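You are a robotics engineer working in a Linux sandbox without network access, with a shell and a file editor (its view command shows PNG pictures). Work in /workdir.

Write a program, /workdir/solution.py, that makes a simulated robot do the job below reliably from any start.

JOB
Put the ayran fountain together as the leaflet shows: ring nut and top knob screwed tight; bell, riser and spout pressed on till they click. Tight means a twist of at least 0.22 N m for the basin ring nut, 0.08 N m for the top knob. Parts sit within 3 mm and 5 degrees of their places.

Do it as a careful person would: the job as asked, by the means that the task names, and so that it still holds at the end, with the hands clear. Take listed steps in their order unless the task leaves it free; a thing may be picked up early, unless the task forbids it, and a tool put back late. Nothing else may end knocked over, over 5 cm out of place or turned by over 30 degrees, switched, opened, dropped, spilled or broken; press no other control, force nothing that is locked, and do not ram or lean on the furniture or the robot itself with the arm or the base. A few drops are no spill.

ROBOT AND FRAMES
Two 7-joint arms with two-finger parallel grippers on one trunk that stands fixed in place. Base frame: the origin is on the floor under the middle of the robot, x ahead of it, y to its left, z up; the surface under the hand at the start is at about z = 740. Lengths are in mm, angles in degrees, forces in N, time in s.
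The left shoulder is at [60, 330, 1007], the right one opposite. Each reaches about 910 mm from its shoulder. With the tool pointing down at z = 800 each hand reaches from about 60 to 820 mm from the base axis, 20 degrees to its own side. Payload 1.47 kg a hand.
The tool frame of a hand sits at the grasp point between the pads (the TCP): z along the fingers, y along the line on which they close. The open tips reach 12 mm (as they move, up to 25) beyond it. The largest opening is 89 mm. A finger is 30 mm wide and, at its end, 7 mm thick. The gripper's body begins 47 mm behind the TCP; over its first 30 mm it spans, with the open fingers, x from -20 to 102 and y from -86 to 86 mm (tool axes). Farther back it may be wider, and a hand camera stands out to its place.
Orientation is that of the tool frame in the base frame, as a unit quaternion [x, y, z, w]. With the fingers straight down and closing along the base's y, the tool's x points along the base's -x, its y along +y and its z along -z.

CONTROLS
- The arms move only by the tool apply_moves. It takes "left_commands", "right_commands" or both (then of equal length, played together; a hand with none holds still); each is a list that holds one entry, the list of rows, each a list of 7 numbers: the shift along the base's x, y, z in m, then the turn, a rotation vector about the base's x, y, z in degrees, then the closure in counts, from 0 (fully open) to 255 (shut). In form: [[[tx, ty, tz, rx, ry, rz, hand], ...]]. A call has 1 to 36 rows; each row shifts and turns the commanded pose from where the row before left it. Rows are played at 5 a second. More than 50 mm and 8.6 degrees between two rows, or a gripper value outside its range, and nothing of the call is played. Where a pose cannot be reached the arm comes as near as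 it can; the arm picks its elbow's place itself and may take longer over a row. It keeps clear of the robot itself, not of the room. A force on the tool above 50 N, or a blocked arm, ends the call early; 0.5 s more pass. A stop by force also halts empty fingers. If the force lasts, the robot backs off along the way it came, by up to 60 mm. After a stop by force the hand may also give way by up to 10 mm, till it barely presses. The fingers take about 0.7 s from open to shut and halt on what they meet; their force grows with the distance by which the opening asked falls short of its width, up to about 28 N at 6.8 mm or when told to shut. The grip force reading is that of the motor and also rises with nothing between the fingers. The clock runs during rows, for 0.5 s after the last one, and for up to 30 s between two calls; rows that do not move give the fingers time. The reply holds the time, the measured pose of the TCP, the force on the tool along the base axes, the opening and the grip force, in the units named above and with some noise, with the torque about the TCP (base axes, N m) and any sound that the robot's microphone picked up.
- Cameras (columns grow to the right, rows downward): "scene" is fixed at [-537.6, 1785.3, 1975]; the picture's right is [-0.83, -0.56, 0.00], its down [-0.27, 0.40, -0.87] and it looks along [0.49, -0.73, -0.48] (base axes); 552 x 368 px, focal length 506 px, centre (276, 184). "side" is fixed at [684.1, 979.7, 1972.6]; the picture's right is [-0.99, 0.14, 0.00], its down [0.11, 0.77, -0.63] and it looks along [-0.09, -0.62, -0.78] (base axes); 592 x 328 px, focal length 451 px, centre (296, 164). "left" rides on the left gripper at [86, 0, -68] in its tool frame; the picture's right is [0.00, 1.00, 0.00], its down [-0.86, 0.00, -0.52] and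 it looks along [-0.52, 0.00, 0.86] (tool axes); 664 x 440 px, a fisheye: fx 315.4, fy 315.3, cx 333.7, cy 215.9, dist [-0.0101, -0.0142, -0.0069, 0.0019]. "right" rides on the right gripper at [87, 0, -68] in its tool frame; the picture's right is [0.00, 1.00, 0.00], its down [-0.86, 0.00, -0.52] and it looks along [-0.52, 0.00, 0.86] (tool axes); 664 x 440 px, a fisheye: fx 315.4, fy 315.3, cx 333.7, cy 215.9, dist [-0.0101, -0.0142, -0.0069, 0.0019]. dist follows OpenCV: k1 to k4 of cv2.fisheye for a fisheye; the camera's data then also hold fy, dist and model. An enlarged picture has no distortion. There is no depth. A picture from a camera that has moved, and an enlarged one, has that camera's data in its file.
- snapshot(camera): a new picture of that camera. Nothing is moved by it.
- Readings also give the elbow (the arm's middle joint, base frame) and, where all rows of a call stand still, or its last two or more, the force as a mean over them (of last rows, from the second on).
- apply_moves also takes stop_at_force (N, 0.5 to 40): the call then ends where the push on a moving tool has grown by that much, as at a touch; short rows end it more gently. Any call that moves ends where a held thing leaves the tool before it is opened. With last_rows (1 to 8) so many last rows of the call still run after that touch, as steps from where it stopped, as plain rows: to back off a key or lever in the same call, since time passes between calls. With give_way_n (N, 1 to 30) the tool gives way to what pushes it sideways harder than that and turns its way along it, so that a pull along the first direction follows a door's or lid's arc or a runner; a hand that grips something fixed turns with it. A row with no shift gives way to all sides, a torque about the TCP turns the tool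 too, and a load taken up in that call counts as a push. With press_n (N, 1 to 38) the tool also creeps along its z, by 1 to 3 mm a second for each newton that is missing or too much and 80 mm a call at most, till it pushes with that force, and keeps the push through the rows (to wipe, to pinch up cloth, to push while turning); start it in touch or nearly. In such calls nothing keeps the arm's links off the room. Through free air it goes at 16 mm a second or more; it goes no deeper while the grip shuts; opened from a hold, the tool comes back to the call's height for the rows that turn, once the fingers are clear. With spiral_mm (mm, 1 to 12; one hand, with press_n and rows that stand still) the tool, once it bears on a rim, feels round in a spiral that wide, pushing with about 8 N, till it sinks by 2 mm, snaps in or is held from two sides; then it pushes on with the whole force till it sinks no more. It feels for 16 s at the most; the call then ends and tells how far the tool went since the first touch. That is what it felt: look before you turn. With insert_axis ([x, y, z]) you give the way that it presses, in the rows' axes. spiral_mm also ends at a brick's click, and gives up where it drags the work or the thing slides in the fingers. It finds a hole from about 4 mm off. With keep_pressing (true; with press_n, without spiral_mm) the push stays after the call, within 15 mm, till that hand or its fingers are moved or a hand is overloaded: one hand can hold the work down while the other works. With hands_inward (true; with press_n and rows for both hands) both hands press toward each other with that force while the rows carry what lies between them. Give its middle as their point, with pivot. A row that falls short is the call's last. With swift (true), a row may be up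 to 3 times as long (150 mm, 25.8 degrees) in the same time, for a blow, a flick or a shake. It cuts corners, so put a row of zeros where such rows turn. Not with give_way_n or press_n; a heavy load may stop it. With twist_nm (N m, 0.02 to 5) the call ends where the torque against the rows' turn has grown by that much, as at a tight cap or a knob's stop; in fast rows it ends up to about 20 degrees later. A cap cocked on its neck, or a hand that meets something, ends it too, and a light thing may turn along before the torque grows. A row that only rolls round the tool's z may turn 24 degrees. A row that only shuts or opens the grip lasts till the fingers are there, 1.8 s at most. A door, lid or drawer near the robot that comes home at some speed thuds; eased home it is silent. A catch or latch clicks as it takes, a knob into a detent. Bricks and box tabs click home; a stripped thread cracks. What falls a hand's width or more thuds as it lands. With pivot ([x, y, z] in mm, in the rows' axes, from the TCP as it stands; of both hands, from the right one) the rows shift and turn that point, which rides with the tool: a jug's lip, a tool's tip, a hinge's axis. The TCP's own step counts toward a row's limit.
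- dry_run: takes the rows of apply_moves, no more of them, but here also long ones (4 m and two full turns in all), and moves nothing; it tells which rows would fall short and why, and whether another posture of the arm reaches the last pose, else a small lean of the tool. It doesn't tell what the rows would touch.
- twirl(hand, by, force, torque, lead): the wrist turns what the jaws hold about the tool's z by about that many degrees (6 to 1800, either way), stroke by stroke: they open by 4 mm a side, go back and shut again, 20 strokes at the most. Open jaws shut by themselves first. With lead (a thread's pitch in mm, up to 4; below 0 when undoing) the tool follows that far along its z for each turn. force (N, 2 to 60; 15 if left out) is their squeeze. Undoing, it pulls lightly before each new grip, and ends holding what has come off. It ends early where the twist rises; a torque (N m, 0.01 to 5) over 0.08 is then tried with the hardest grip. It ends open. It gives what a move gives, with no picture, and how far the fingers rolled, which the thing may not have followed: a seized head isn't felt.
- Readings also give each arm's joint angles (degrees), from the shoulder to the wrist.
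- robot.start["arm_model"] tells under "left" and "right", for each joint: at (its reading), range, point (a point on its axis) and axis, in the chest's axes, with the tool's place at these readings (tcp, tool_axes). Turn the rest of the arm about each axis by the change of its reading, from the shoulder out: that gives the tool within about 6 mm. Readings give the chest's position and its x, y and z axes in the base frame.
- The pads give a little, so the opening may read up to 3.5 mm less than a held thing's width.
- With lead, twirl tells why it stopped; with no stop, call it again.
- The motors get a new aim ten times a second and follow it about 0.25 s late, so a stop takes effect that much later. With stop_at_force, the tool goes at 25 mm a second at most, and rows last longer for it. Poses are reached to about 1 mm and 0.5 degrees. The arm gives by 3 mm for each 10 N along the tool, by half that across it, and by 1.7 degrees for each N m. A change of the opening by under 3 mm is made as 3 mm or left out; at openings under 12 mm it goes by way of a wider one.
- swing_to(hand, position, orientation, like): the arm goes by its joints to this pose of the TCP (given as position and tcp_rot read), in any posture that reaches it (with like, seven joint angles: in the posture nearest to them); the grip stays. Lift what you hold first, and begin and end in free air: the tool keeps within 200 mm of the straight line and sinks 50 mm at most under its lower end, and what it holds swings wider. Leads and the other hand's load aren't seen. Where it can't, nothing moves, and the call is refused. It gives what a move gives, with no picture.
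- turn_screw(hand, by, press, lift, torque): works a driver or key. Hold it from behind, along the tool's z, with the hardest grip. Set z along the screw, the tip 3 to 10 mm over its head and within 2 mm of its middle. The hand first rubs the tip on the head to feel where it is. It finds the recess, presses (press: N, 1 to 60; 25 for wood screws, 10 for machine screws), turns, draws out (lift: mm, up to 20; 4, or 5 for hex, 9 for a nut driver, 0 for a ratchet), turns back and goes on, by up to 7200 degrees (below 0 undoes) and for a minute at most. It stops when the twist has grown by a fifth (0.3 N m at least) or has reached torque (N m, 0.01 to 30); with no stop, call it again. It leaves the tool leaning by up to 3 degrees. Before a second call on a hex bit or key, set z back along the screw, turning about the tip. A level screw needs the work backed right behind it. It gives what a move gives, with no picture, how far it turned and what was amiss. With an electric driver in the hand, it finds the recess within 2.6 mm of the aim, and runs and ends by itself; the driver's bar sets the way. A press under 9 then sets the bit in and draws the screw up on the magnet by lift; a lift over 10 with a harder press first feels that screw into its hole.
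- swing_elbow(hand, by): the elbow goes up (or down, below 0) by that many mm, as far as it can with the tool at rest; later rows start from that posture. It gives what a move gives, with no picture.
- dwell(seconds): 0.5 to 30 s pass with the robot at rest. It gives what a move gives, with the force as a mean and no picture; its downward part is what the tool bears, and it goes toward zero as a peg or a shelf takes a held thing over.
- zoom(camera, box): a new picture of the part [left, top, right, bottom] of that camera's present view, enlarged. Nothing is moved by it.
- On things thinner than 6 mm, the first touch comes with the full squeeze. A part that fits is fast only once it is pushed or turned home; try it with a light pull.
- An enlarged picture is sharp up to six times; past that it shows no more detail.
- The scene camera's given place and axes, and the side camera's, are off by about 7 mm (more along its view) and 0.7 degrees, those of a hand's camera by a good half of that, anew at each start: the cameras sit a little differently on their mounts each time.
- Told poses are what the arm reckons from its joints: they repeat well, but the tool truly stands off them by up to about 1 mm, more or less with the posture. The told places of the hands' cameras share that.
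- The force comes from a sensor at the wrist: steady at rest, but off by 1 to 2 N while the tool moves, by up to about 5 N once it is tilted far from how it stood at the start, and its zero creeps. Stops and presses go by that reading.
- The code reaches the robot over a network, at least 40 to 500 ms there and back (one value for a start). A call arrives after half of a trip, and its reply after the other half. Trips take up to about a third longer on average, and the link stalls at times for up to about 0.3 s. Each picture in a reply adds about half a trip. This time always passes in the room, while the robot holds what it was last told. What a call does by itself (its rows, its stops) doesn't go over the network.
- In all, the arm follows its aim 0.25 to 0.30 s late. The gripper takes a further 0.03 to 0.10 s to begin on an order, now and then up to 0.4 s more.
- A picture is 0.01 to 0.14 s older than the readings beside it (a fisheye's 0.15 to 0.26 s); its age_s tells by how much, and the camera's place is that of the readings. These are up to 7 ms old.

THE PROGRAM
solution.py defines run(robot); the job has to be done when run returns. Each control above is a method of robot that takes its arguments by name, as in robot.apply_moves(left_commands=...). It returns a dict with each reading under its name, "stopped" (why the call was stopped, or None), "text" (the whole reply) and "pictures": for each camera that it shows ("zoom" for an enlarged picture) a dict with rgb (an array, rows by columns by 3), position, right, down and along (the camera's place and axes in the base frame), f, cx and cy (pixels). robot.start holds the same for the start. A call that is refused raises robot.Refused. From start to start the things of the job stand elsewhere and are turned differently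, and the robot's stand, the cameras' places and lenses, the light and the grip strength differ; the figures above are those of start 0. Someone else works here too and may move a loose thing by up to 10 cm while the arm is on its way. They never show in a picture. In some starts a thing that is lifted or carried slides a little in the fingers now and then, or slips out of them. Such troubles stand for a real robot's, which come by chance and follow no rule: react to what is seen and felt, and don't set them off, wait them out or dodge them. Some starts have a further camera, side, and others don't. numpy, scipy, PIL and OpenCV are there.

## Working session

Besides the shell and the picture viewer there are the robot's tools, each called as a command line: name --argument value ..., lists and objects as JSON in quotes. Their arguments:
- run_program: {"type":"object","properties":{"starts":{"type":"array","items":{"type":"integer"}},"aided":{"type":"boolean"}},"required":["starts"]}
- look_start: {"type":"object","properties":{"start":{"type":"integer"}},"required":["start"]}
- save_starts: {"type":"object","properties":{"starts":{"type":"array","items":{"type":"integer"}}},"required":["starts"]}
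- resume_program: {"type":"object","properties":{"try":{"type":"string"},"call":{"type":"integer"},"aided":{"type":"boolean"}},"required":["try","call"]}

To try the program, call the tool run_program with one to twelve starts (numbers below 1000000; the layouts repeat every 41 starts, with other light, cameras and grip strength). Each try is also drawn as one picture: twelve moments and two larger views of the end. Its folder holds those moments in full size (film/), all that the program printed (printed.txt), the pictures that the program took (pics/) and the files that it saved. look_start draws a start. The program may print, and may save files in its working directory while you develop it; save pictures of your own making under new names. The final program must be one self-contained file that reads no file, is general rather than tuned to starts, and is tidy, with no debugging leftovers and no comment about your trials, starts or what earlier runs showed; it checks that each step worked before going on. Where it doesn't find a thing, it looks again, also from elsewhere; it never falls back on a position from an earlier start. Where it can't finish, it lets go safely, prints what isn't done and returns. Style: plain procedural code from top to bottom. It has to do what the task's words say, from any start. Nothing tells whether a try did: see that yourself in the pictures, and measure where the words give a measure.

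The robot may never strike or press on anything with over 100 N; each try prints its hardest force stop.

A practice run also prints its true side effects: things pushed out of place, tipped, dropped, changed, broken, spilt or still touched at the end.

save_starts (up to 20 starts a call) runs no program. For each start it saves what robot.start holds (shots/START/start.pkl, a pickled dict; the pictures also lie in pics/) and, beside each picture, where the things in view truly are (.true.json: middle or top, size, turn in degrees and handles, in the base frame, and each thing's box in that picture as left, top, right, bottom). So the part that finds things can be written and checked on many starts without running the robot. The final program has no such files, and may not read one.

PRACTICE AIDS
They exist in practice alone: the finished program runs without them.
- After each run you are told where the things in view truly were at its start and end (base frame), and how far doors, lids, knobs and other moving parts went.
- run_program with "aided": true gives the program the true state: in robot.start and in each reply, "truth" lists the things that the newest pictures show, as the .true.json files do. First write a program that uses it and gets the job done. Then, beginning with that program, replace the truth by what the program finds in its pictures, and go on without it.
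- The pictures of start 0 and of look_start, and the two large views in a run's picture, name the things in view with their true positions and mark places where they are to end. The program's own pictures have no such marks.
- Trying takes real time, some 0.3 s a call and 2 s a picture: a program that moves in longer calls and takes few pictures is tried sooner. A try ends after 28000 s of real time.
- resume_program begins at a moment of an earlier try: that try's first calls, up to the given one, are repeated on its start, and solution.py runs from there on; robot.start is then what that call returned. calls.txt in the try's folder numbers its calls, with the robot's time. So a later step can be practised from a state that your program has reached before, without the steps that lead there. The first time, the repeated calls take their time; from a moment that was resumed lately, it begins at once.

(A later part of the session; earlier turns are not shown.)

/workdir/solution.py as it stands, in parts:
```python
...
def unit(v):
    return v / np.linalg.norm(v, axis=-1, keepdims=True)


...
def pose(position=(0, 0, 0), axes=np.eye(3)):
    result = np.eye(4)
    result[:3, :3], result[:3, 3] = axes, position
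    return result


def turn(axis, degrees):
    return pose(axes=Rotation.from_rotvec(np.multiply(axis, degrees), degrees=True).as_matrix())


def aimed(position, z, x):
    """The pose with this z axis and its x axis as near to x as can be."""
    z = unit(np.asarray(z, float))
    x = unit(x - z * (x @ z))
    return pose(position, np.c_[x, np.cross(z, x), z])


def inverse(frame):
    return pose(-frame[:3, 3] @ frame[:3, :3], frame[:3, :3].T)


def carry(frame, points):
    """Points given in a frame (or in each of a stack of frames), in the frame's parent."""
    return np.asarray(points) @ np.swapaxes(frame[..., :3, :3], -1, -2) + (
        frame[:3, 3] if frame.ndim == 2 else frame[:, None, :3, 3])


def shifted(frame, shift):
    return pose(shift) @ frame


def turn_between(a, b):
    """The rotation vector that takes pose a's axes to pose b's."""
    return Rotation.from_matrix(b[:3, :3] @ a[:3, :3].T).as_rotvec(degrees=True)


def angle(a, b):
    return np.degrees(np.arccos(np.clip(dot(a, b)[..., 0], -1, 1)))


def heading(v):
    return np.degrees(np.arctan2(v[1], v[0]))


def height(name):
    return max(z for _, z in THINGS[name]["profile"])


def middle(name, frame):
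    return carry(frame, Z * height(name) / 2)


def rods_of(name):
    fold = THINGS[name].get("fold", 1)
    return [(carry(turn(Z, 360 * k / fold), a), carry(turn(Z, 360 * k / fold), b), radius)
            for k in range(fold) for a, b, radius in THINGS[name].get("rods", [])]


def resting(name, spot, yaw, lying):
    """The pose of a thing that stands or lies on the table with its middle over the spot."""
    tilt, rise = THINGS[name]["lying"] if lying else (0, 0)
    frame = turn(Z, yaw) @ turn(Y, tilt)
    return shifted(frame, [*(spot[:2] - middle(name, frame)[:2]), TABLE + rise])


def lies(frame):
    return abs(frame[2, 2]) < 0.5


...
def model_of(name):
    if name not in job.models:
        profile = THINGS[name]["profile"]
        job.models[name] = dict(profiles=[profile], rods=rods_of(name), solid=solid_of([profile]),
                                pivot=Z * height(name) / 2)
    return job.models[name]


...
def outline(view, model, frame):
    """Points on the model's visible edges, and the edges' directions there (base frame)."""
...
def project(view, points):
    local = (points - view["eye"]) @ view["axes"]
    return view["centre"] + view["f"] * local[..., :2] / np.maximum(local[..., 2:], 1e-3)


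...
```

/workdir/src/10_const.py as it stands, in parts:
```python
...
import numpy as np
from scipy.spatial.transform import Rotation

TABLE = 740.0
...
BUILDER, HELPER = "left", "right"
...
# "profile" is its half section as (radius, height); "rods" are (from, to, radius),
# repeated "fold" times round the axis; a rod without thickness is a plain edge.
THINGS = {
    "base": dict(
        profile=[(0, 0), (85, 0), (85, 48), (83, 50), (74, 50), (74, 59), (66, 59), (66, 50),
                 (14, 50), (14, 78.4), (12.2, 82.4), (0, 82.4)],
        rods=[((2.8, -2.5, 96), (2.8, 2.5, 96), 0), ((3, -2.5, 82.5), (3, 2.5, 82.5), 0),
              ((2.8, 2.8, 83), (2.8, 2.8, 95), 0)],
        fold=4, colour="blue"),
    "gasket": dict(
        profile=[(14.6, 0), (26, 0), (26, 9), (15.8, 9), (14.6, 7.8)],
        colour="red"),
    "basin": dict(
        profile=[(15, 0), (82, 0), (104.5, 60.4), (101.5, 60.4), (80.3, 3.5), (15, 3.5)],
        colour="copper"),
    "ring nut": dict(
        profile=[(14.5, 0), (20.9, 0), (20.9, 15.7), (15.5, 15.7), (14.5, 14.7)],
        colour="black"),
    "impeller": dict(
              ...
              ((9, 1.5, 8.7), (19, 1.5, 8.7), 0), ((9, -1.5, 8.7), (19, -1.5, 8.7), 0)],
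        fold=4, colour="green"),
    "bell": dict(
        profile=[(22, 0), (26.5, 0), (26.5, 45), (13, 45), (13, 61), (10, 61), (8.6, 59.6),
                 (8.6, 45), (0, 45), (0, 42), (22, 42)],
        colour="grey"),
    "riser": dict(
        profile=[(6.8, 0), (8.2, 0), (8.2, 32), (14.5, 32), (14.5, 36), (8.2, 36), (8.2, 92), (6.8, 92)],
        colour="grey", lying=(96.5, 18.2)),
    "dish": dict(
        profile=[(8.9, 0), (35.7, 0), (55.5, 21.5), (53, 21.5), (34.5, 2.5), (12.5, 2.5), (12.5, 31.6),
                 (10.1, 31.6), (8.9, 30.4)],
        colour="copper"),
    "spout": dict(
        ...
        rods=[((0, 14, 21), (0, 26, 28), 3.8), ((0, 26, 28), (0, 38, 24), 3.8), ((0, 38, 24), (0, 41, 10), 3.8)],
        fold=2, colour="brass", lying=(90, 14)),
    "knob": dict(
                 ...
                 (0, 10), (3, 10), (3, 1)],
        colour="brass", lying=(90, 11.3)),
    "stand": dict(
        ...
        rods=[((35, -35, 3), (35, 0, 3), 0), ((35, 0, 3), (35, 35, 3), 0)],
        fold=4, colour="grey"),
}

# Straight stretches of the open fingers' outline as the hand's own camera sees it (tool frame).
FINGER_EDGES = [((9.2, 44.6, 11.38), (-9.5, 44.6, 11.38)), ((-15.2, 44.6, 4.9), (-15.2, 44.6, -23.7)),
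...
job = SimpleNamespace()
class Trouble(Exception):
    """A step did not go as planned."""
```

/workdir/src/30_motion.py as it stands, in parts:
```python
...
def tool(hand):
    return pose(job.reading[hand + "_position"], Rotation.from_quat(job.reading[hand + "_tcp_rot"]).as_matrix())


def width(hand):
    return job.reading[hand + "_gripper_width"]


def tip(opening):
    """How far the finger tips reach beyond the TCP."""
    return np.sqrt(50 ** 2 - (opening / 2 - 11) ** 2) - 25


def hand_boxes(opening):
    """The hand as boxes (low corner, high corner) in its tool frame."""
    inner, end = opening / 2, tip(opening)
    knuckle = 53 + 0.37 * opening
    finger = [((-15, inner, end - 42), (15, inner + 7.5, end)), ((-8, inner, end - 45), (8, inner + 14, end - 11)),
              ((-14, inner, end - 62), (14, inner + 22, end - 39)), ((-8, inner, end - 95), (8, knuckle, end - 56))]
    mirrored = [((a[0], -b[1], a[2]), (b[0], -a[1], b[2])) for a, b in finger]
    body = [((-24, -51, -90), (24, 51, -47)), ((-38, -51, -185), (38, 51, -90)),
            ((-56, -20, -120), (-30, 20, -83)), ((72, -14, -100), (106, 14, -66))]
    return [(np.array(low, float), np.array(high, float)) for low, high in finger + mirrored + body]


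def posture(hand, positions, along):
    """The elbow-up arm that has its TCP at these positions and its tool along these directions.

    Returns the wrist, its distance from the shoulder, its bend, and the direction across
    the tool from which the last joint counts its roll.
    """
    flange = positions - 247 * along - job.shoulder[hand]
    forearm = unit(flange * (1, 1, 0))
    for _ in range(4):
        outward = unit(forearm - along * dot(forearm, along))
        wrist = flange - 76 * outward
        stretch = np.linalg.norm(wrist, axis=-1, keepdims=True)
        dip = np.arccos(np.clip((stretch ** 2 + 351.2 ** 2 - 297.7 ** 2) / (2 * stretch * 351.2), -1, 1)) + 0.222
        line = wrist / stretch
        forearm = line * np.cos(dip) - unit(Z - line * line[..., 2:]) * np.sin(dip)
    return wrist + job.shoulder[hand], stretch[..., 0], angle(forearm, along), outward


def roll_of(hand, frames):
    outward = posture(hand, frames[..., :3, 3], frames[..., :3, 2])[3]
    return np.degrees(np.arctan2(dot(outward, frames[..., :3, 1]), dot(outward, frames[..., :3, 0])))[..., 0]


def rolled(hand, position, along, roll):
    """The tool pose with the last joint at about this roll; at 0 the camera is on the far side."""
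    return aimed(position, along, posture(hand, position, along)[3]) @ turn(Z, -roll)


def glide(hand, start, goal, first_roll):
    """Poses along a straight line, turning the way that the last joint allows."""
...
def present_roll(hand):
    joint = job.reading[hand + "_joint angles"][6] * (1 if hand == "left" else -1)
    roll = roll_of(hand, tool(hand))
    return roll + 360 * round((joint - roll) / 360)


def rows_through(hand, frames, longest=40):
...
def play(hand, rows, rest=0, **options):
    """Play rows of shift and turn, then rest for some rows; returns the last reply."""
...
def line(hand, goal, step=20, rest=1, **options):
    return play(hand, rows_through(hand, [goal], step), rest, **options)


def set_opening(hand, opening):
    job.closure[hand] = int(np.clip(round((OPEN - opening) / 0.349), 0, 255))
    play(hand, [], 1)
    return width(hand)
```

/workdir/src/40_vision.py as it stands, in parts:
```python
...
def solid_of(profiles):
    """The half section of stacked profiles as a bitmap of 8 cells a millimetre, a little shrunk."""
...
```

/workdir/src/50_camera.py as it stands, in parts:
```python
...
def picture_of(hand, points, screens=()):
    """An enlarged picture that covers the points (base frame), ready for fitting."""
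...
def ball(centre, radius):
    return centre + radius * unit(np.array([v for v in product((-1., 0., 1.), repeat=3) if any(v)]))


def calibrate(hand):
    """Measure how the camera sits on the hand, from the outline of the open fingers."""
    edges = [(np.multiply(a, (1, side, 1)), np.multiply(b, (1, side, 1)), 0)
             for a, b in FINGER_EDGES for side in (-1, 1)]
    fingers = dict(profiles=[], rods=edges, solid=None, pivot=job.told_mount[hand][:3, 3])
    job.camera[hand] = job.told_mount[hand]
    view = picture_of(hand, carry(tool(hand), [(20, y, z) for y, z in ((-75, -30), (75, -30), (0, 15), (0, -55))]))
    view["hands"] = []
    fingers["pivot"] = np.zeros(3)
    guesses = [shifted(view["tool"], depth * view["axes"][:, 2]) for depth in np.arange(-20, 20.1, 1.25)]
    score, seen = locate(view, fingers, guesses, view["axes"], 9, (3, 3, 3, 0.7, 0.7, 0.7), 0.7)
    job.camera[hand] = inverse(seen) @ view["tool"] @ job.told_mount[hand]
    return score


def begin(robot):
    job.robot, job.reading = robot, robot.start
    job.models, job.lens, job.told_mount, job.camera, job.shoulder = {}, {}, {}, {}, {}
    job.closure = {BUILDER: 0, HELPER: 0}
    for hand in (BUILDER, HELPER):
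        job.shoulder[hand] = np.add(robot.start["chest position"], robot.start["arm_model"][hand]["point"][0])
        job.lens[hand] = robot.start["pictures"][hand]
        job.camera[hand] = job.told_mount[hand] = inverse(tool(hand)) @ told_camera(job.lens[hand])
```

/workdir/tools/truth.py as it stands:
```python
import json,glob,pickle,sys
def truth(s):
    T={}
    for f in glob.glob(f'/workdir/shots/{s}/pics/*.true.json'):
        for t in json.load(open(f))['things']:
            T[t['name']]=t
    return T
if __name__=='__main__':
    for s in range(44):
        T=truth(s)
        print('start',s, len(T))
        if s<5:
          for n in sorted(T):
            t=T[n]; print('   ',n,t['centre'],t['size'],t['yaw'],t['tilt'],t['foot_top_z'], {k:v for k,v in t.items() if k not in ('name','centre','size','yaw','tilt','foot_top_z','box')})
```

View /tmp/m.png

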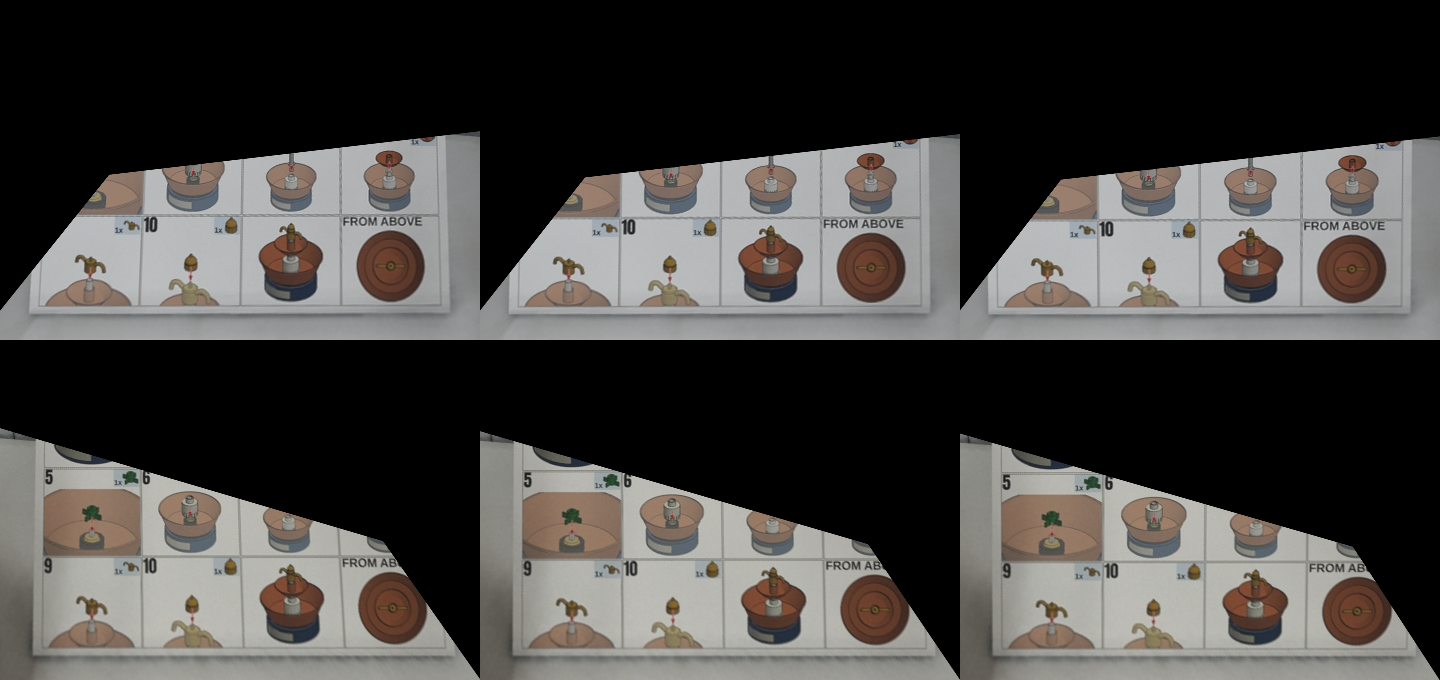

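```bash
cd /workdir && python3 - <<'E'
import re
p='src/10_const.py'; s=open(p).read()
s=s.replace('''# repeated "fold" times round the axis; a rod without thickness is a plain edge.
''','''# repeated "fold" times round the axis; a rod without thickness is a plain edge.
# "grip" is the thickness between the pads and the stretch of the axis that they may cover.
# "seat" is the height of the underside in the finished fountain, "host" the part that takes
# it, and "entry" how far above its seat it meets that part.  "lying" is the tilt of the axis
# and the height of the origin for a part on its side, and "share" the height up to which the
# helper's fingers may cover it when they hand it over.
''')
s=s.replace('fold=4, colour="blue"),','fold=4, colour="blue", grip=(28, 61, 78), seat=0),')
s=s.replace('colour="red"),','colour="red", grip=(52, 0, 9), seat=50, host="base", entry=32.4),')
s=s.replace('''(15, 3.5)],
        colour="copper"),''','''(15, 3.5)],
        colour="copper", grip=(4, 0, 60), seat=59, host="base", entry=23.4),''')
s=s.replace('colour="black"),','colour="black", grip=(42.6, 1, 15.7), seat=62.5, host="base", entry=20),')
s=s.replace('fold=4, colour="green"),','fold=4, colour="green", grip=(17, 8.7, 17), seat=82.5, host="base", entry=13.5),')
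s=s.replace('''(22, 42)],
        colour="grey"),''','''(22, 42)],
        colour="grey", grip=(26, 45, 61), seat=62.5, host="ring nut", entry=29),''')
s=s.replace('colour="grey", lying=(96.5, 18.2)),','''colour="grey", grip=(16.4, 36, 72), seat=107.5, host="bell", entry=16, lying=(96.5, 18.2), share=29),''')
s=s.replace('''(8.9, 30.4)],
        colour="copper"),''','''(8.9, 30.4)],
        colour="copper", grip=(25, 9, 31), seat=143.5, host="riser", entry=56),''')
s=s.replace('fold=2, colour="brass", lying=(90, 14)),','fold=2, colour="brass", grip=(28, 0, 26), seat=182, host="riser", entry=17.5, lying=(90, 14), share=10),')
s=s.replace('colour="brass", lying=(90, 11.3)),','colour="brass", grip=(22.8, 0, 12), seat=208, host="spout", entry=10, lying=(90, 11.3), share=5),')
s=s.replace('''        fold=4, colour="grey"),
}
''','''        fold=4, colour="grey"),
}
ORDER = ["gasket", "basin", "ring nut", "impeller", "bell", "riser", "dish", "spout", "knob"]
''')
open(p,'w').write(s)
p='src/50_camera.py'; s=open(p).read()
s=s.replace('pivot=job.told_mount[hand][:3, 3])','pivot=np.zeros(3))').replace('    fingers["pivot"] = np.zeros(3)\n','')
s=s.replace('''    job.closure = {BUILDER: 0, HELPER: 0}
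''','''    job.clouds, job.at, job.held, job.built = {}, {}, {}, ["base"]
    job.closure = {BUILDER: 0, HELPER: 0}
''')
open(p,'w').write(s)
p='src/30_motion.py'; s=open(p).read()
s=s.replace('''    body = [((-24, -51, -90), (24, 51, -47)), ((-38, -51, -185), (38, 51, -90)),
            ((-56, -20, -120), (-30, 20, -83)), ((72, -14, -100), (106, 14, -66))]
    return [(np.array(low, float), np.array(high, float)) for low, high in finger + mirrored + body]''','''    body = [((-24, -51, -90), (24, 51, -47)), ((-38, -51, -185), (38, 51, -90)), ((-48, -51, -260), (48, 51, -185)),
            ((-56, -20, -120), (-30, 20, -83)), ((40, -14, -100), (106, 14, -66))]
    return np.array(finger + mirrored + body, float)''')
s=s.replace('''    Returns the wrist, its distance from the shoulder, its bend, and the direction across
    the tool from which the last joint counts its roll.
''','''    Returns the wrist, its distance from the shoulder, the forearm's direction, and the
    direction across the tool from which the last joint counts its roll.
''')
s=s.replace('stretch[..., 0], angle(forearm, along), outward','stretch[..., 0], forearm, outward')
s=s.replace('''def rolled(hand''','''def strain(hand, frames):
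    """How near the poses bring the arm to its limits; it cannot be relied on from 1 up."""
    _, stretch, forearm, _ = posture(hand, frames[..., :3, 3], frames[..., :3, 2])
    bend = angle(forearm, frames[..., :3, 2])
    nearness = [(stretch - 590) / 50, (260 - stretch) / 50, (40 - bend) / 20, (bend - 105) / 20,
                (np.abs(roll_of(hand, frames)) - 105) / 40]
    return np.clip(np.max(nearness, axis=0), 0, None)


def rolled(hand''')
s=s.replace('''def set_opening(''','''def settle(hand, goal, tolerance=0.45):
    """Work the last bit of error out of the tool's pose; the joints stick a little."""
    for _ in range(5):
        error = np.r_[goal[:3, 3] - tool(hand)[:3, 3], turn_between(tool(hand), goal)]
        if np.linalg.norm(error * (1, 1, 0.5, 0.6, 0.6, 0.2)) < tolerance:
            return
        play(hand, [list(0.7 * error * (1e-3, 1e-3, 1e-3, 1, 1, 1))], 2)


def set_opening(''')
open(p,'w').write(s)
p='src/10_const.py'; s=open(p).read()
s=s.replace('from scipy.spatial.transform import Rotation','from scipy.spatial import cKDTree\nfrom scipy.spatial.transform import Rotation')
s=s.replace('''# Straight stretches''','''# The leaflet's origin is the middle of its lower edge; its sheet leans back along this direction.
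UP_THE_SHEET = np.array([np.sin(0.5), 0, np.cos(0.5)])

# Straight stretches''')
open(p,'w').write(s)
E
cat > src/60_plan.py <<'E'
# ------------------------------------------------------------------ planning
def cloud(name):
    """Points all over a thing's surface, in its own frame."""
    if name in job.clouds:
        return job.clouds[name]
    if name == "leaflet":
        sheet = [y * Y + w * UP_THE_SHEET for y in np.linspace(-210, 210, 43) for w in np.linspace(0, 300, 31)]
        prop = [(x, y, z) for y in (-210, 210) for x in range(10, 191, 10) for z in range(0, min(265, 2 * x), 10)]
        points = [sheet, prop]
    else:
        corners = np.array(THINGS[name]["profile"], float)
        gap = np.clip(corners[:, 0].max() / 12, 3, 7)
        points = []
        for a, b in zip(corners, np.roll(corners, -1, 0)):
            for r, z in np.linspace(a, b, int(np.linalg.norm(b - a) / gap) + 1, endpoint=False):
                around = np.linspace(0, 2 * np.pi, 4 * int(1.5 * r / gap + 1), endpoint=False)
                points.append(np.c_[r * np.cos(around), r * np.sin(around), z + 0 * around])
        for a, b, radius in rods_of(name):
            for centre in np.linspace(a, b, int(np.linalg.norm(b - a) / gap) + 2):
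                points.append(centre + radius * np.vstack([np.eye(3), -np.eye(3)]) if radius else [centre])
    job.clouds[name] = np.vstack(points)
    return job.clouds[name]


def size(name):
    """The radius of the ball that holds the thing."""
    return np.linalg.norm(cloud(name) - Z * height(name) / 2, axis=1).max()


def surroundings(things, without=()):
    return np.vstack([carry(frame, cloud(name)) for name, frame in things.items() if name not in without])


def seat(name, base):
    return shifted(base, Z * THINGS[name]["seat"])


def gap_to_boxes(frame, boxes, points):
    """The least distance, up to 30 mm, from the points to boxes that are given in the frame."""
    local = carry(inverse(frame), points)
    local = local[((local > boxes[:, 0].min(0) - 30) & (local < boxes[:, 1].max(0) + 30)).all(1)][:, None]
    outside = np.maximum(np.maximum(boxes[:, 0] - local, local - boxes[:, 1]), 0)
    return np.sqrt((outside ** 2).sum(2).min(initial=900))


def lowest(frame, boxes):
    return frame[2, 3] + (boxes * frame[2, :3]).min(1).sum(1).min()


def room(hand, frame, opening, points, sweep=0.0):
    """The gap between the points and the arm, which comes to this pose along the tool's z."""
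    boxes = hand_boxes(opening)
    boxes[:, 0, 2] -= sweep
    wrist, _, forearm, _ = posture(hand, frame[:3, 3], frame[:3, 2])
    arm = min(np.linalg.norm(points - wrist + back * forearm, axis=1).min() for back in (0, 90)) - 70
    return min(gap_to_boxes(frame, boxes, points), arm)


def backed(frame, distance):
    return frame @ pose(-distance * Z)


def pinches(name, frame, leaning):
    """Tool poses that take the thing, each with the length of its axis that the pads then cover."""
    thickness, low, high = THINGS[name]["grip"]
    end = tip(thickness)
    if name == "basin":
        rim = aimed((90, 0, 25), (-0.35, 0, -0.94), Y)
        return [(backed(frame @ turn(Z, yaw) @ rim @ turn(Z, flip), end), 20)
                for yaw in range(0, 360, 10) for flip in (0, 180)]
    pitches = (0, -10, 10, -20, 20, -30, 30, -40, 40) if leaning else (0,)
    if lies(frame):
        yaws, floor = heading(frame[:3, 2]) + np.array([0, 180]), TABLE + 2
        rolls, slides = ((0, -10, 10, -18, 18, -26, 26), range(-24, 25, 4)) if leaning else ((0,), (0,))
        low, high = (low, high) if leaning else (THINGS[name]["share"] - 30, THINGS[name]["share"])
    else:
        square = name == "spout"
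        yaws = heading(frame[:3, 1]) + np.arange(0, 360, 180 if square else 15)
        floor, rolls, slides = frame[2, 3] + max(low, 12.5 * square) + 1.5, (0,), (0, -5, 5, -10, 10)[:5 * leaning or 1]
    stretch = carry(frame, np.outer(np.linspace(low, high, 24), Z))
    fingers = hand_boxes(thickness + 10)
    fingers[:, 1, 2] += end - tip(thickness + 10)
    results = []
    for yaw, roll, pitch in product(yaws, rolls, pitches):
        tilted = pose(stretch.mean(0)) @ turn(Z, yaw) @ turn(X, roll) @ turn(Y, 180 + pitch)
        for slide in slides:
            grip = tilted @ pose(slide * X)
            grip = backed(grip, (lowest(grip, fingers[[0, 1, 4, 5]]) - floor) / grip[2, 2])
            local = carry(inverse(grip), stretch)
            covered = (high - low) * np.mean((np.abs(local[:, 0]) < 14) & (local[:, 2] < end - 0.8))
            if covered >= 4.5:
                results.append((grip, covered - 0.1 * abs(slide)))
    return results


def best_grip(hand, name, frame, things, leaning, near=None):
    """The easiest way for the hand to take the thing from among the others, as (cost, pose, opening)."""
    options = pinches(name, frame, leaning)
    grips = np.array([grip for grip, _ in options])
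    strains = np.maximum(strain(hand, grips), strain(hand, shifted(grips, 60 * Z)))
    costs = (angle(grips[:, :3, 2], -Z) + 25 * strains ** 2 + 0.03 * np.abs(roll_of(hand, grips))
             - 3 * np.minimum([covered for _, covered in options], 10))
    if near is not None:
        costs += 0.3 * angle(grips[:, :3, 0], near[:3, 0])
    thickness = THINGS[name]["grip"][0]
    others, own = surroundings(things, [name]), carry(frame, cloud(name))
    others = others[np.linalg.norm(others - frame[:3, 3], axis=1) < 600]
    best = (np.inf, None, None)
    for k in np.argsort(costs):
        if costs[k] >= best[0]:
            break
        if strains[k] >= 1 or name != "basin" and gap_to_boxes(grips[k], hand_boxes(thickness + 4), own) < 0.8:
            continue
        for spare, cost in ((20, 0), (14, 1), (9, 6)):
            boxes = hand_boxes(thickness + spare)
            gap = min(room(hand, grips[k], thickness + spare, others, 70),
                      room(hand, shifted(grips[k], 50 * Z), thickness, others))
            if gap >= 3 and lowest(grips[k], boxes) > TABLE + 1 and gap_to_boxes(grips[k], boxes, own) > 0.8:
                cost += costs[k] + 3 * max(0, 12 - gap)
                best = min(best, (cost, grips[k], thickness + spare), key=lambda option: option[0])
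    return best


def raised(hand, frame, level):
    """The pose lifted to the level, and drawn toward the shoulder as far as the arm needs."""
    frame = shifted(frame, Z * max(0, level - frame[2, 3]))
    while posture(hand, frame[:3, 3], frame[:3, 2])[1] > 638:
        frame = shifted(frame, 5 * unit((job.shoulder[hand] - frame[:3, 3]) * (1, 1, 0)))
    return frame


def route(hand, goal):
    """Poses that bring the hand and its load to the goal, well over all that lies about."""
    points = surroundings(job.at)
    tree, start, opening = cKDTree(points), tool(hand), width(hand)
    load = carry(job.held[hand][1], cloud(job.held[hand][0])) if hand in job.held else np.zeros((1, 3))
    load = load[::len(load) // 400 + 1]
    far = np.linalg.norm(goal[:2, 3] - start[:2, 3]) > 40
    best = (-np.inf, None)
    for level in TABLE + np.array([0, 120, 160, 200, 250, 300, 360]):
        frames, roll = [start], present_roll(hand)
        for stop in (raised(hand, start, level), raised(hand, goal, level), goal):
            if not np.allclose(stop, frames[-1], atol=0.01):
                frames += glide(hand, frames[-1], stop, roll)
                roll = roll_of(hand, stop)
        gaps = [min(room(hand, frame, opening, points),
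                    tree.query(carry(frame, load), distance_upper_bound=30)[0].min()) for frame in frames]
        across = [frame for frame in frames
                  if min(np.linalg.norm(frame[:2, 3] - end[:2, 3]) for end in (start, goal)) > 15]
        over = min([min(lowest(frame, hand_boxes(opening)), carry(frame, load)[:, 2].min()) for frame in across],
                   default=np.inf) - TABLE
        worth = min(20, min(gaps) + 20 - min(20, gaps[0], gaps[-1])) - max(0, 72 - over) * far
        if worth > best[0] + 1:
            best = (worth, frames[1:], min(gaps))
        if worth > 19:
            break
    if best[2] < 1 < min(gaps[0], gaps[-1]):
        raise Trouble("no clear way for the %s arm" % hand)
    return best[1]


E
cat > src/70_handle.py <<'E'
# ------------------------------------------------------------------ handling
def check_load(hand):
    """Raise if the fingers have lost what they held."""
    if hand in job.held:
        name, hold = job.held[hand]
        if width(hand) < THINGS[name]["grip"][0] - (3.3 if name == "basin" else 7) or "left the" in (
                job.reading["stopped"] or ""):
            del job.held[hand]
            raise Trouble("the %s slipped out of the fingers" % name)


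def travel(hand, goal):
    reply = play(hand, rows_through(hand, route(hand, goal)), 2)
    check_load(hand)
    if reply["stopped"] or np.linalg.norm(tool(hand)[:3, 3] - goal[:3, 3]) > 8:
        raise Trouble("the %s arm did not get there (%s)" % (hand, reply["stopped"]))


def park(hand):
    goal = rolled(hand, np.array([300, 420 if hand == "left" else -420, 1080.0]), -Z, 0)
    if np.linalg.norm(tool(hand)[:3, 3] - goal[:3, 3]) > 20:
        travel(hand, goal)


def others_in(name):
    return [(other, frame) for other, frame in job.at.items() if other not in (name, "leaflet")]


def turned_guesses(name, frame, turns):
    """The pose turned about the vertical through the thing's middle, where that makes a difference."""
    centre = pose(middle(name, frame))
    turns = turns if lies(frame) or "rods" in THINGS[name] else [0]
    return [centre @ turn(Z, degrees) @ inverse(centre) @ frame for degrees in turns]


def look_closely(hand, name):
    """Measure a thing that should be about where it was last seen; returns how far off it was."""
    frame = job.at[name]
    view = picture_of(hand, ball(middle(name, frame), size(name) + 12), others_in(name))
    guesses = turned_guesses(name, frame, range(-15, 16, 5))
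    score, found = locate(view, model_of(name), guesses, np.eye(3), 14, (3, 3, 0.7, 0, 0, 6))
    if score < 0.3:
        del job.at[name]
        raise Trouble("the %s is not where it was" % name)
    job.at[name] = shifted(found, Z * (frame[2, 3] - found[2, 3]))
    return np.linalg.norm(middle(name, found) - middle(name, frame))


def look_in_hand(hand):
    """Measure how the part sits between the pads."""
    name, hold = job.held[hand]
    view = picture_of(hand, ball(middle(name, tool(hand) @ hold), size(name) + 10))
    frame, axes = view["tool"] @ hold, view["tool"][:3, :3]
    pads = view["tool"] @ pose(Z * (tip(width(hand)) - 8))
    guesses = [pads @ turn(Y, degrees) @ inverse(pads) @ frame for degrees in (0, -5, 5, -10, 10, -17, 17)]
    score, found = locate(view, model_of(name), guesses, axes[:, [0, 2, 1]], 8, (3, 1.5, 0.7, 1.5, 3, 4), 0.7)
    if score < 0.3:
        raise Trouble("the %s does not sit in the fingers as it should" % name)
    job.held[hand] = name, inverse(view["tool"]) @ found


def squeeze(hand, name):
    """Shut the fingers on the part and tell whether they hold it."""
    thickness = THINGS[name]["grip"][0]
    return -3.3 - (name != "basin") < set_opening(hand, max(0, thickness - 9)) - thickness < 2.5


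def pick(hand, name, leaning):
    park(HELPER if hand == BUILDER else BUILDER)
    grip = None
    for _ in range(4):
        _, wanted, opening = best_grip(hand, name, job.at[name], job.at, leaning, grip)
        if wanted is None:
            raise Trouble("no room to take the %s" % name)
        set_opening(hand, opening)
        if grip is not None and np.linalg.norm(wanted[:3, 3] - grip[:3, 3]) < 6 > angle(wanted[:3, 0], grip[:3, 0]):
            break
        grip = wanted
        travel(hand, raised(hand, backed(grip, 60), 0))
        look_closely(hand, name)
    depth = 45 if name == "basin" else 28
    line(hand, backed(wanted, depth), rest=2)
    settle(hand, backed(wanted, depth), 0.9)
    reply = line(hand, wanted, step=5, stop_at_force=6)
    reached = not reply["stopped"] or np.linalg.norm(tool(hand)[:3, 3] - wanted[:3, 3]) < 2.5
    if not (reached and squeeze(hand, name)):
        set_opening(hand, opening)
        line(hand, backed(wanted, 60))
        raise Trouble("the fingers missed the %s" % name)
    hold = inverse(tool(hand)) @ job.at.pop(name)
    job.held[hand] = name, hold if name == "basin" else shifted(hold, -Y * middle(name, hold)[1])
    return opening


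def lift(hand, rise):
    line(hand, shifted(tool(hand), Z * rise), step=10)
    check_load(hand)


def let_go(hand, opening, back):
    name, hold = job.held.pop(hand)
    job.at[name] = tool(hand) @ hold
    set_opening(hand, opening)
    line(hand, backed(tool(hand), back), step=12)


E
cat > tools/dev.py <<'E'


# ---- dev harness
import pickle, os, sys, time
NAMES={"base":"fountain base","gasket":"basin gasket","basin":"copper basin","ring nut":"basin ring nut","impeller":"pump impeller","bell":"pump bell","riser":"riser tube","dish":"foam dish","spout":"twin spout","knob":"top knob","stand":"tube stand","leaflet":"leaflet"}
DEV=SimpleNamespace(n=0,truth={},pic=0,log=None,verbose=True)
def log(*a):
    if DEV.log is None: DEV.log=open('log.txt','w')
    print(*a,file=DEV.log,flush=True)
def eat(r):
    tr=r.get('truth')
    if isinstance(tr,dict): tr=tr.get('things',tr)
    for t in tr or []: DEV.truth[t['name']]=t
_call=call
def call(control,**a):
    r=_call(control,**a); DEV.n+=1; eat(r)
    if control not in('zoom','snapshot'):
        h=a.get('hand') or ('left' if 'left_commands' in a else 'right')
        opts={k:v for k,v in a.items() if not k.endswith('commands') and k!='hand'}
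        extra=[l for l in r['text'].split('\n') if not l.startswith(('left','right','chest','time')) and l.strip()]
        if h+'_position' in r:
            log(DEV.n,'t%.0f'%r['time'],control[:5],h[0],opts or '',len(a[h+'_commands'][0]) if control=='apply_moves' else '',r[h+'_position'],'F',r[h+'_wrist_force'],'T',r[h+'_ft_torque'],'w',r[h+'_gripper_width'],'g',r[h+'_finger_force'],'|',r['stopped'] or '',extra or '')
        else: log(DEV.n,control,r['text'])
    return r
def overlay(view,model,frame,tag):
    im=view['rgb'].copy()
    try:
        p,_=outline(view,model,frame)
        for u,v in project(view,p): cv2.circle(im,(int(u*16),int(v*16)),20,(0,255,255),-1,cv2.LINE_AA,4)
    except Exception as e: log('overlay',e)
    cv2.putText(im,tag,(5,22),0,.7,(255,0,255),2)
    cv2.imwrite('o_%03d_%d.jpg'%(DEV.n,DEV.pic),im[...,::-1]); DEV.pic+=1
_locate=locate
def locate(view,model,guesses,*a,**k):
    s,f=_locate(view,model,guesses,*a,**k)
    name=[n for n,m in job.models.items() if m is model]; who=sys._getframe(1).f_code.co_name
    if DEV.verbose and who not in ('scan','find_leaflet'):
        g=guesses[0] if who=='look_in_hand' else guesses[len(guesses)//2]
        ax=view['tool'][:3,:3] if who=='look_in_hand' else np.eye(3)
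        log(DEV.n,'FIT',who,name,'%.2f'%s,'at',f[:3,3].round(1),'moved',((f[:3,3]-g[:3,3])@ax).round(1),(turn_between(g,f)@ax).round(1))
        overlay(view,model,f,'%d %s %s %.2f'%(DEV.n,who,name,s))
    return s,f
def checkpoint(tag):
    log('== checkpoint',tag,'call',DEV.n)
    pickle.dump(({k:v for k,v in job.__dict__.items() if k!='robot'},DEV.n,DEV.truth),open('cp_%s.pkl'%tag.replace(' ','_'),'wb'))
def restore(robot,path):
    d,DEV.n,DEV.truth=pickle.load(open(path,'rb')); job.__dict__.update(d); job.robot=robot; job.models={}; job.clouds={}
    log('restored',path,DEV.n,job.reading['time'],robot.start.get('time'))
def seed_truth(robot,riser_heading):
    eat(robot.start)
    for n,tn in NAMES.items():
        t=DEV.truth[tn]; c=np.array(t['centre'],float)
        if n=='leaflet':
            F=pose([*c[:2],TABLE])@turn(Z,t['yaw']+90); job.at[n]=F@pose(-94*X); continue
        yaw={'spout':t['yaw']-90,'riser':riser_heading}.get(n,t['yaw'])
        job.at[n]=resting(n,c,yaw,t['tilt']>45)
def true_of(n):
    eat(job.robot.snapshot(camera='scene')); DEV.n+=1
    t=DEV.truth[NAMES[n]]; log('TRUE',n,t['centre'],'yaw',t['yaw'],'tilt',t['tilt'],t['foot_top_z'])
E
cat > tools/b.sh <<'E'
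#!/bin/bash
# build solution.py from the modules; with + the dev harness and stdin are appended
cd /workdir; cat src/[1-9]*.py > solution.py
if [ "$1" = "+" ]; then cat tools/dev.py - >> solution.py; fi
python3 -c "import ast;ast.parse(open('/workdir/solution.py').read())"
E
tools/b.sh + <<'E'
def run(robot):
    pass
E
cat > /tmp/t.py <<'E'
import sys,pickle,time; sys.path.insert(0,'/workdir'); sys.path.insert(0,'/workdir/tools')
import os; os.chdir('/tmp')
import solution as S
from solution import *
from truth import truth
for s in range(41):
    r=SimpleNamespace(start=pickle.load(open(f'/workdir/shots/{s}/start.pkl','rb')))
    begin(r); DEV.truth=truth(s); seed_truth(r,60)
    out=[]; t0=time.time()
    for n in ORDER:
        h=HELPER if lies(job.at[n]) else BUILDER
        if best_grip(h,n,job.at[n],job.at,False)[1] is not None: continue
        res=[best_grip(h,n,job.at[n],job.at,True) for h in (BUILDER,HELPER)]
        k=int(np.argmin([x[0] for x in res])); g=res[k][1]
        out.append(n+':'+('NONE' if g is None else 'LR'[k]+'%d'%angle(g[:3,2],-Z)))
    print(s,'%.1fs'%(time.time()-t0),*out)
E
python3 /tmp/t.py
```

```text
Traceback (most recent call last):
  File "/tmp/t.py", line 8, in <module>
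    begin(r); DEV.truth=truth(s); seed_truth(r,60)
                                  ~~~~~~~~~~^^^^^^
  File "/workdir/solution.py", line 876, in seed_truth
    t=DEV.truth[tn]; c=np.array(t['centre'],float)
      ~~~~~~~~~^^^^
KeyError: 'leaflet'
```

```bash
cd /workdir && wc -l src/*.py tools/dev.py; python3 - <<'E'
import sys; sys.path.insert(0,'/workdir/tools')
from truth import truth
for s in range(44):
    T=truth(s)
    if 'leaflet' in T: t=T['leaflet']; print(s,t['centre'][:2],t['yaw'],end=' | ')
E
```

```text
   91 src/10_const.py
   78 src/20_geom.py
  126 src/30_motion.py
  207 src/40_vision.py
   55 src/50_camera.py
  161 src/60_plan.py
  106 src/70_handle.py
  125 src/xlib.py
   59 tools/dev.py
 1008 total
```

```bash
cd /workdir && python3 - <<'E'
p='tools/dev.py'; s=open(p).read()
s=s.replace('''        t=DEV.truth[tn]; c=''','''        if tn not in DEV.truth: continue
        t=DEV.truth[tn]; c=''')
open(p,'w').write(s)
E
tools/b.sh + <<'E'
def run(robot):
    pass
E
python3 /tmp/t.py
```

```text
0 0.5s impeller:R0 bell:R0 dish:R0 spout:R19
1 0.3s dish:R0 knob:R22
2 0.2s dish:R0
3 0.2s ring nut:L19
4 0.3s dish:R0 knob:R0
5 1.0s ring nut:R0 bell:R30 riser:R14 dish:R0 knob:R14
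6 0.4s bell:R0 dish:R0 knob:R22
7 0.3s bell:R9 dish:R0
8 0.3s ring nut:L10 bell:R20 dish:R10
9 0.4s bell:R0 dish:R0 knob:R19
10 0.2s dish:R9
11 0.2s dish:R19
12 0.3s bell:R29 dish:R0
13 0.3s dish:R9 spout:R19
14 0.2s dish:R0
15 0.2s knob:R14
16 0.3s dish:R0 spout:R14
17 0.2s dish:R0
18 0.2s dish:R0
19 0.2s dish:R0
20 0.3s dish:R0 knob:R29
21 0.2s dish:R10
22 0.3s riser:L10 dish:R0
23 0.2s dish:R0
24 0.2s dish:R0
25 0.4s gasket:L19 dish:R0 knob:L0
26 0.3s bell:R0 dish:R9
27 0.3s riser:L26 dish:R0
28 0.2s bell:R0 dish:R0
29 1.0s riser:R43 dish:R0 knob:L0
30 0.3s gasket:R0 bell:R9 dish:R9
31 0.3s bell:R0 dish:R0
32 0.2s gasket:L19 dish:R0
33 0.4s impeller:NONE dish:R0 spout:R20
34 0.3s ring nut:L19 dish:R19
35 0.4s gasket:R0 riser:R26 dish:R0
36 0.3s riser:L0 dish:R0
37 1.9s gasket:NONE bell:R0 riser:L10 dish:R0 knob:L9
38 0.2s dish:R0
39 0.3s bell:R19 dish:R0
40 0.2s dish:R0
```

```bash
cd /workdir && cat > src/80_build.py <<'E'
# ------------------------------------------------------------------ building
def stack_model(names):
    """The base with these parts on it as one model; the topmost parts hide the lower ones."""
    key = tuple(names)
    if key not in job.models:
        profiles = [[(r, z + THINGS[name]["seat"]) for r, z in THINGS[name]["profile"]] for name in names]
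        job.models[key] = dict(profiles=profiles, rods=[], solid=solid_of(profiles),
                               pivot=Z * max(z for profile in profiles for _, z in profile))
    return job.models[key]


def move_fountain(shift):
    for name in job.built:
        job.at[name] = shifted(job.at[name], shift)


def look_at_host(name):
    """Measure the part that takes this one; returns the pose at which this one will sit."""
    host = THINGS[name]["host"]
    load = [(job.held[BUILDER][0], tool(BUILDER) @ job.held[BUILDER][1])] if BUILDER in job.held else []
    frame = job.at[host]
    top = carry(frame, Z * height(host))
    view = picture_of(BUILDER, ball(top - 10 * Z, 45), load + others_in(host))
    score, found = locate(view, model_of(host), [frame], np.eye(3), 7, (2, 2, 0.5, 0, 0, 2), 0.7)
    if score < 0.3:
        raise Trouble("the %s is not where it was" % host)
    shift = (found - frame)[:3, 3] * (1, 1, 0)
    return shifted(seat(name, job.at["base"]), (frame[:3, 3] - job.at["base"][:3, 3]) * (1, 1, 0) + shift)


def seating_turn(name):
    """The turn about the fountain's axis at which the arm can best set the part in its place."""
    hold, points = job.held[BUILDER][1], surroundings(job.at, job.built)
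    step = 360 // THINGS[name]["fold"] if "fold" in THINGS[name] else 15
    costs = {}
    for yaw in range(90 * (name == "spout"), 360, step):
        low = seat(name, job.at["base"]) @ turn(Z, yaw) @ inverse(hold)
        high = shifted(low, Z * (THINGS[name]["entry"] + 30))
        costs[yaw] = (25 * max(strain(BUILDER, low), strain(BUILDER, high)) ** 2 + 0.03 * abs(roll_of(BUILDER, low))
                      + 3 * max(0, 20 - room(BUILDER, low, width(BUILDER), points)))
    return turn(Z, min(costs, key=costs.get))


def above_seat(name, place):
    """How far the held part is above its place."""
    return (tool(BUILDER) @ job.held[BUILDER][1])[2, 3] - place[2, 3]


def line_up(name):
    """Bring the held part over its place till it nearly meets the fountain; returns that place."""
    spin, entry = seating_turn(name), THINGS[name]["entry"]
    gap = {"basin": 30, "dish": 70, "bell": 50}.get(name, 42)
    hover = shifted(seat(name, job.at["base"]) @ spin, Z * (entry + gap)) @ inverse(job.held[BUILDER][1])
    travel(BUILDER, raised(BUILDER, hover, 0))
    look_in_hand(BUILDER)
    place = look_at_host(name) @ spin
    goal = place @ inverse(job.held[BUILDER][1])
    line(BUILDER, shifted(goal, Z * (entry + 20)), step=10, rest=0)
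    line(BUILDER, shifted(goal, Z * (entry + 4)), step=5, rest=2, stop_at_force=5)
    settle(BUILDER, shifted(goal, Z * (entry + 4)))
    check_load(BUILDER)
    return place


def lower(name, place, force, down_to=-2.0):
    depth = above_seat(name, place) - down_to
    count = int(depth / 3) + 1
    play(BUILDER, [[0, 0, -depth / count / 1000, 0, 0, 0]] * count, 2, stop_at_force=force)
    return above_seat(name, place)


E
tools/b.sh + <<'E'
def run(robot):
    begin(robot); eat(robot.snapshot(camera='scene')); DEV.n+=1; seed_truth(robot,62)
    for h in (BUILDER,HELPER): log('cal',calibrate(h))
    for name in ORDER[:3]:
        checkpoint(name)
        op=pick(BUILDER,name,False); lift(BUILDER,50)
        place=line_up(name)
        log('above',lower(name,place,8))
        if name=='ring nut': break
        let_go(BUILDER,op,60); job.built.append(name); true_of(name)
    checkpoint('nut_on')
    r=call('twirl',hand=BUILDER,by=360,force=20,torque=0.3,lead=2)
    log('above',above_seat(name,place)); true_of(name)
    picture_of(BUILDER,ball(place[:3,3]+20*Z,40))
E
```

```text
(no output)
```

run_program --starts '[17]' --aided true

```text
start 17: the program crashed; ended at 28 s after 15 calls; force stops 0; side effects: none; picture: runs/012_start17/film.png
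truly, at the start (base frame, mm): fountain base middle [586.0, 87.0, 788.0], turned 4.0 degrees; basin gasket middle [370.0, 210.0, 744.0], turned 40.0 degrees; copper basin middle [705.0, 463.0, 770.0], turned 84.0 degrees; pump impeller middle [672.0, 218.0, 749.0], turned 66.0 degrees; foam dish middle [726.0, -220.0, 756.0], turned -28.0 degrees; basin ring nut middle [376.0, 350.0, 748.0], turned 160.0 degrees; pump bell middle [553.0, -66.0, 770.0], turned -89.0 degrees; riser tube middle [559.0, -167.0, 753.0], turned -62.0 degrees; twin spout middle [447.0, -119.0, 754.0], turned -63.0 degrees; top knob middle [428.0, 121.0, 751.0], turned -144.0 degrees; tube stand middle [655.0, -75.0, 751.0], turned -90.0 degrees
truly, at the end (base frame, mm): fountain base middle [586.0, 87.0, 788.0], turned 4.0 degrees; basin gasket middle [370.0, 210.0, 744.0], turned 40.0 degrees; copper basin middle [705.0, 463.0, 770.0], turned 84.0 degrees; pump impeller middle [672.0, 218.0, 749.0], turned 66.0 degrees; foam dish middle [726.0, -220.0, 756.0], turned -28.0 degrees; basin ring nut middle [376.0, 350.0, 748.0], turned 160.0 degrees; pump bell middle [553.0, -66.0, 770.0], turned -89.0 degrees; riser tube middle [559.0, -167.0, 753.0], turned -62.0 degrees; twin spout middle [447.0, -119.0, 754.0], turned -63.0 degrees; top knob middle [428.0, 121.0, 751.0], turned -144.0 degrees; tube stand middle [655.0, -75.0, 751.0], turned -90.0 degrees
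Traceback (most recent call last):
  File "solution.py", line 961, in run
    op=pick(BUILDER,name,False); lift(BUILDER,50)
  File "solution.py", line 807, in pick
    raise Trouble("the fingers missed the %s" % name)
<run_path>.Trouble: the fingers missed the gasket
```

```bash
cd /workdir && cut -c1-260 runs/012_start17/log.txt; ls runs/012_start17
```

```text
2 FIT calibrate [] 0.95 at [ 409.1  228.9 1080. ] moved [ 7.1 -0.9 -9.8] [-0.1 -0.3  0.2]
cal 0.95481646
3 FIT calibrate [] 0.90 at [ 380.2 -103.8 1080.2] moved [ 2.7  2.2 -4.6] [ 0.4  0.  -0.1]
cal 0.90266806
== checkpoint gasket call 3
4 t8 apply r  36 [301.4, -414.5, 1079.6] F [0.1, 0.4, -0.2] T [-0.05, -0.01, 0.0] w 88.8 g 0.0 |  
5 t10 apply r  3 [299.8, -420.3, 1079.7] F [-0.1, -0.2, 0.1] T [0.03, -0.02, 0.0] w 88.8 g 0.2 |  
6 t11 apply l  1 [402.2, 229.6, 1089.9] F [0.0, 0.0, 0.0] T [0.0, 0.0, 0.0] w 72.0 g 0.1 |  
7 t19 apply l  36 [369.5, 210.0, 824.6] F [-0.4, -0.2, 0.1] T [0.03, -0.06, 0.0] w 72.0 g 0.0 |  
8 t19 apply l  1 [369.6, 209.9, 824.7] F [-0.2, -0.2, 0.2] T [0.04, -0.03, 0.0] w 72.0 g 0.0 |  
9 FIT look_closely ['gasket'] 0.91 at [372.3 208.5 739.7] moved [ 2.3 -1.5 -0.3] [-0. -0.  0.]
10 t20 apply l  1 [369.6, 209.9, 824.7] F [-0.3, -0.1, 0.2] T [0.01, -0.04, 0.0] w 72.0 g 0.0 |  
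11 t22 apply l  4 [372.6, 208.8, 791.9] F [-0.1, 0.1, 0.0] T [-0.01, -0.01, 0.01] w 72.0 g 0.1 |  
12 t24 apply l {'stop_at_force': 6} 7 [372.3, 208.2, 763.9] F [0.0, 0.0, 0.1] T [0.0, 0.01, 0.0] w 72.0 g 0.1 |  
13 t26 apply l  1 [372.4, 208.1, 764.2] F [0.1, 0.0, 0.2] T [-0.01, 0.0, 0.0] w 46.1 g 11.7 |  
14 t27 apply l  1 [372.4, 208.1, 764.2] F [-0.1, 0.1, 0.0] T [-0.02, -0.01, -0.01] w 72.4 g 0.0 |  
15 t28 apply l  4 [372.3, 209.1, 824.3] F [-0.1, 0.1, 0.1] T [0.0, -0.02, 0.0] w 72.4 g 0.0 |  
calls.txt
cp_gasket.pkl
film
film.png
log.txt
o_002_0.jpg
o_003_1.jpg
o_009_2.jpg
pics
printed.txt
solution.py
```

```bash
cd /workdir && python3 - <<'E'
p='src/70_handle.py'; s=open(p).read()
a=s.index('def check_load'); b=s.index('def travel')
s=s[:a]+'''def holds(hand, name):
    thickness = THINGS[name]["grip"][0]
    return job.reading[hand + "_finger_force"] > 1.5 and max(0.8, thickness - 4.5) < width(hand) < thickness + 2.5


def check_load(hand):
    """Raise if the fingers have lost what they held."""
    if hand in job.held and not holds(hand, job.held[hand][0]):
        raise Trouble("the %s slipped out of the fingers" % job.held.pop(hand)[0])


'''+s[b:]
a=s.index('def squeeze'); b=s.index('def pick')
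s=s[:a]+'''def squeeze(hand, name):
    """Shut the fingers on the part, gently on the rubber gasket, and tell whether they hold it."""
    set_opening(hand, THINGS[name]["grip"][0] - (3.2 if name == "gasket" else 9))
    return holds(hand, name)


'''+s[b:]
open(p,'w').write(s)
E
cat > /tmp/r1.py <<'E'
def run(robot):
    begin(robot); eat(robot.snapshot(camera='scene')); DEV.n+=1; seed_truth(robot,62)
    for h in (BUILDER,HELPER): log('cal',calibrate(h))
    for name in ORDER[:3]:
        checkpoint(name)
        op=pick(BUILDER,name,False); lift(BUILDER,50)
        place=line_up(name)
        log('above',lower(name,place,8))
        if name=='ring nut': break
        let_go(BUILDER,op,60); job.built.append(name); true_of(name)
    checkpoint('nut_on')
    r=call('twirl',hand=BUILDER,by=360,force=20,torque=0.3,lead=2)
    log('above',above_seat(name,place)); true_of(name)
    picture_of(BUILDER,ball(place[:3,3]+20*Z,40))
E
tools/b.sh + < /tmp/r1.py
cat > tools/lg.sh <<'E'
#!/bin/bash
# show the log of the newest (or given) run from a call number on
d=${2:-$(ls -d /workdir/runs/* | tail -1)}
awk -v n=${1:-0} '($1+0>=n){on=1} on' $d/log.txt | sed -e "s/'stop_at_force'/saf/; s/, /,/g; s/  */ /g" | cut -c1-${3:-330}
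E
chmod +x tools/lg.sh
```

```text
(no output)
```

run_program --starts '[17]' --aided true

```text
start 17: the program crashed; ended at 26 s after 14 calls; force stops 0; side effects: none; picture: runs/013_start17/film.png
truly, at the start (base frame, mm): fountain base middle [586.0, 87.0, 788.0], turned 4.0 degrees; basin gasket middle [370.0, 210.0, 744.0], turned 40.0 degrees; copper basin middle [705.0, 463.0, 770.0], turned 84.0 degrees; pump impeller middle [672.0, 218.0, 749.0], turned 66.0 degrees; foam dish middle [726.0, -220.0, 756.0], turned -28.0 degrees; basin ring nut middle [376.0, 350.0, 748.0], turned 160.0 degrees; pump bell middle [553.0, -66.0, 770.0], turned -89.0 degrees; riser tube middle [559.0, -167.0, 753.0], turned -62.0 degrees; twin spout middle [447.0, -119.0, 754.0], turned -63.0 degrees; top knob middle [428.0, 121.0, 751.0], turned -144.0 degrees; tube stand middle [655.0, -75.0, 751.0], turned -90.0 degrees
truly, at the end (base frame, mm): fountain base middle [586.0, 87.0, 788.0], turned 4.0 degrees; basin gasket middle [369.0, 210.0, 744.0], turned 39.0 degrees; copper basin middle [705.0, 463.0, 770.0], turned 84.0 degrees; pump impeller middle [672.0, 218.0, 749.0], turned 66.0 degrees; foam dish middle [726.0, -220.0, 756.0], turned -28.0 degrees; basin ring nut middle [376.0, 350.0, 748.0], turned 160.0 degrees; pump bell middle [553.0, -66.0, 770.0], turned -89.0 degrees; riser tube middle [559.0, -167.0, 753.0], turned -62.0 degrees; twin spout middle [447.0, -119.0, 754.0], turned -63.0 degrees; top knob middle [428.0, 121.0, 751.0], turned -144.0 degrees; tube stand middle [655.0, -75.0, 751.0], turned -90.0 degrees
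Traceback (most recent call last):
  File "solution.py", line 962, in run
    op=pick(BUILDER,name,False); lift(BUILDER,50)
                                 ~~~~^^^^^^^^^^^^
  File "solution.py", line 816, in lift
    check_load(hand)
    ~~~~~~~~~~^^^^^^
  File "solution.py", line 728, in check_load
    raise Trouble("the %s slipped out of the fingers" % job.held.pop(hand)[0])
<run_path>.Trouble: the gasket slipped out of the fingers
```

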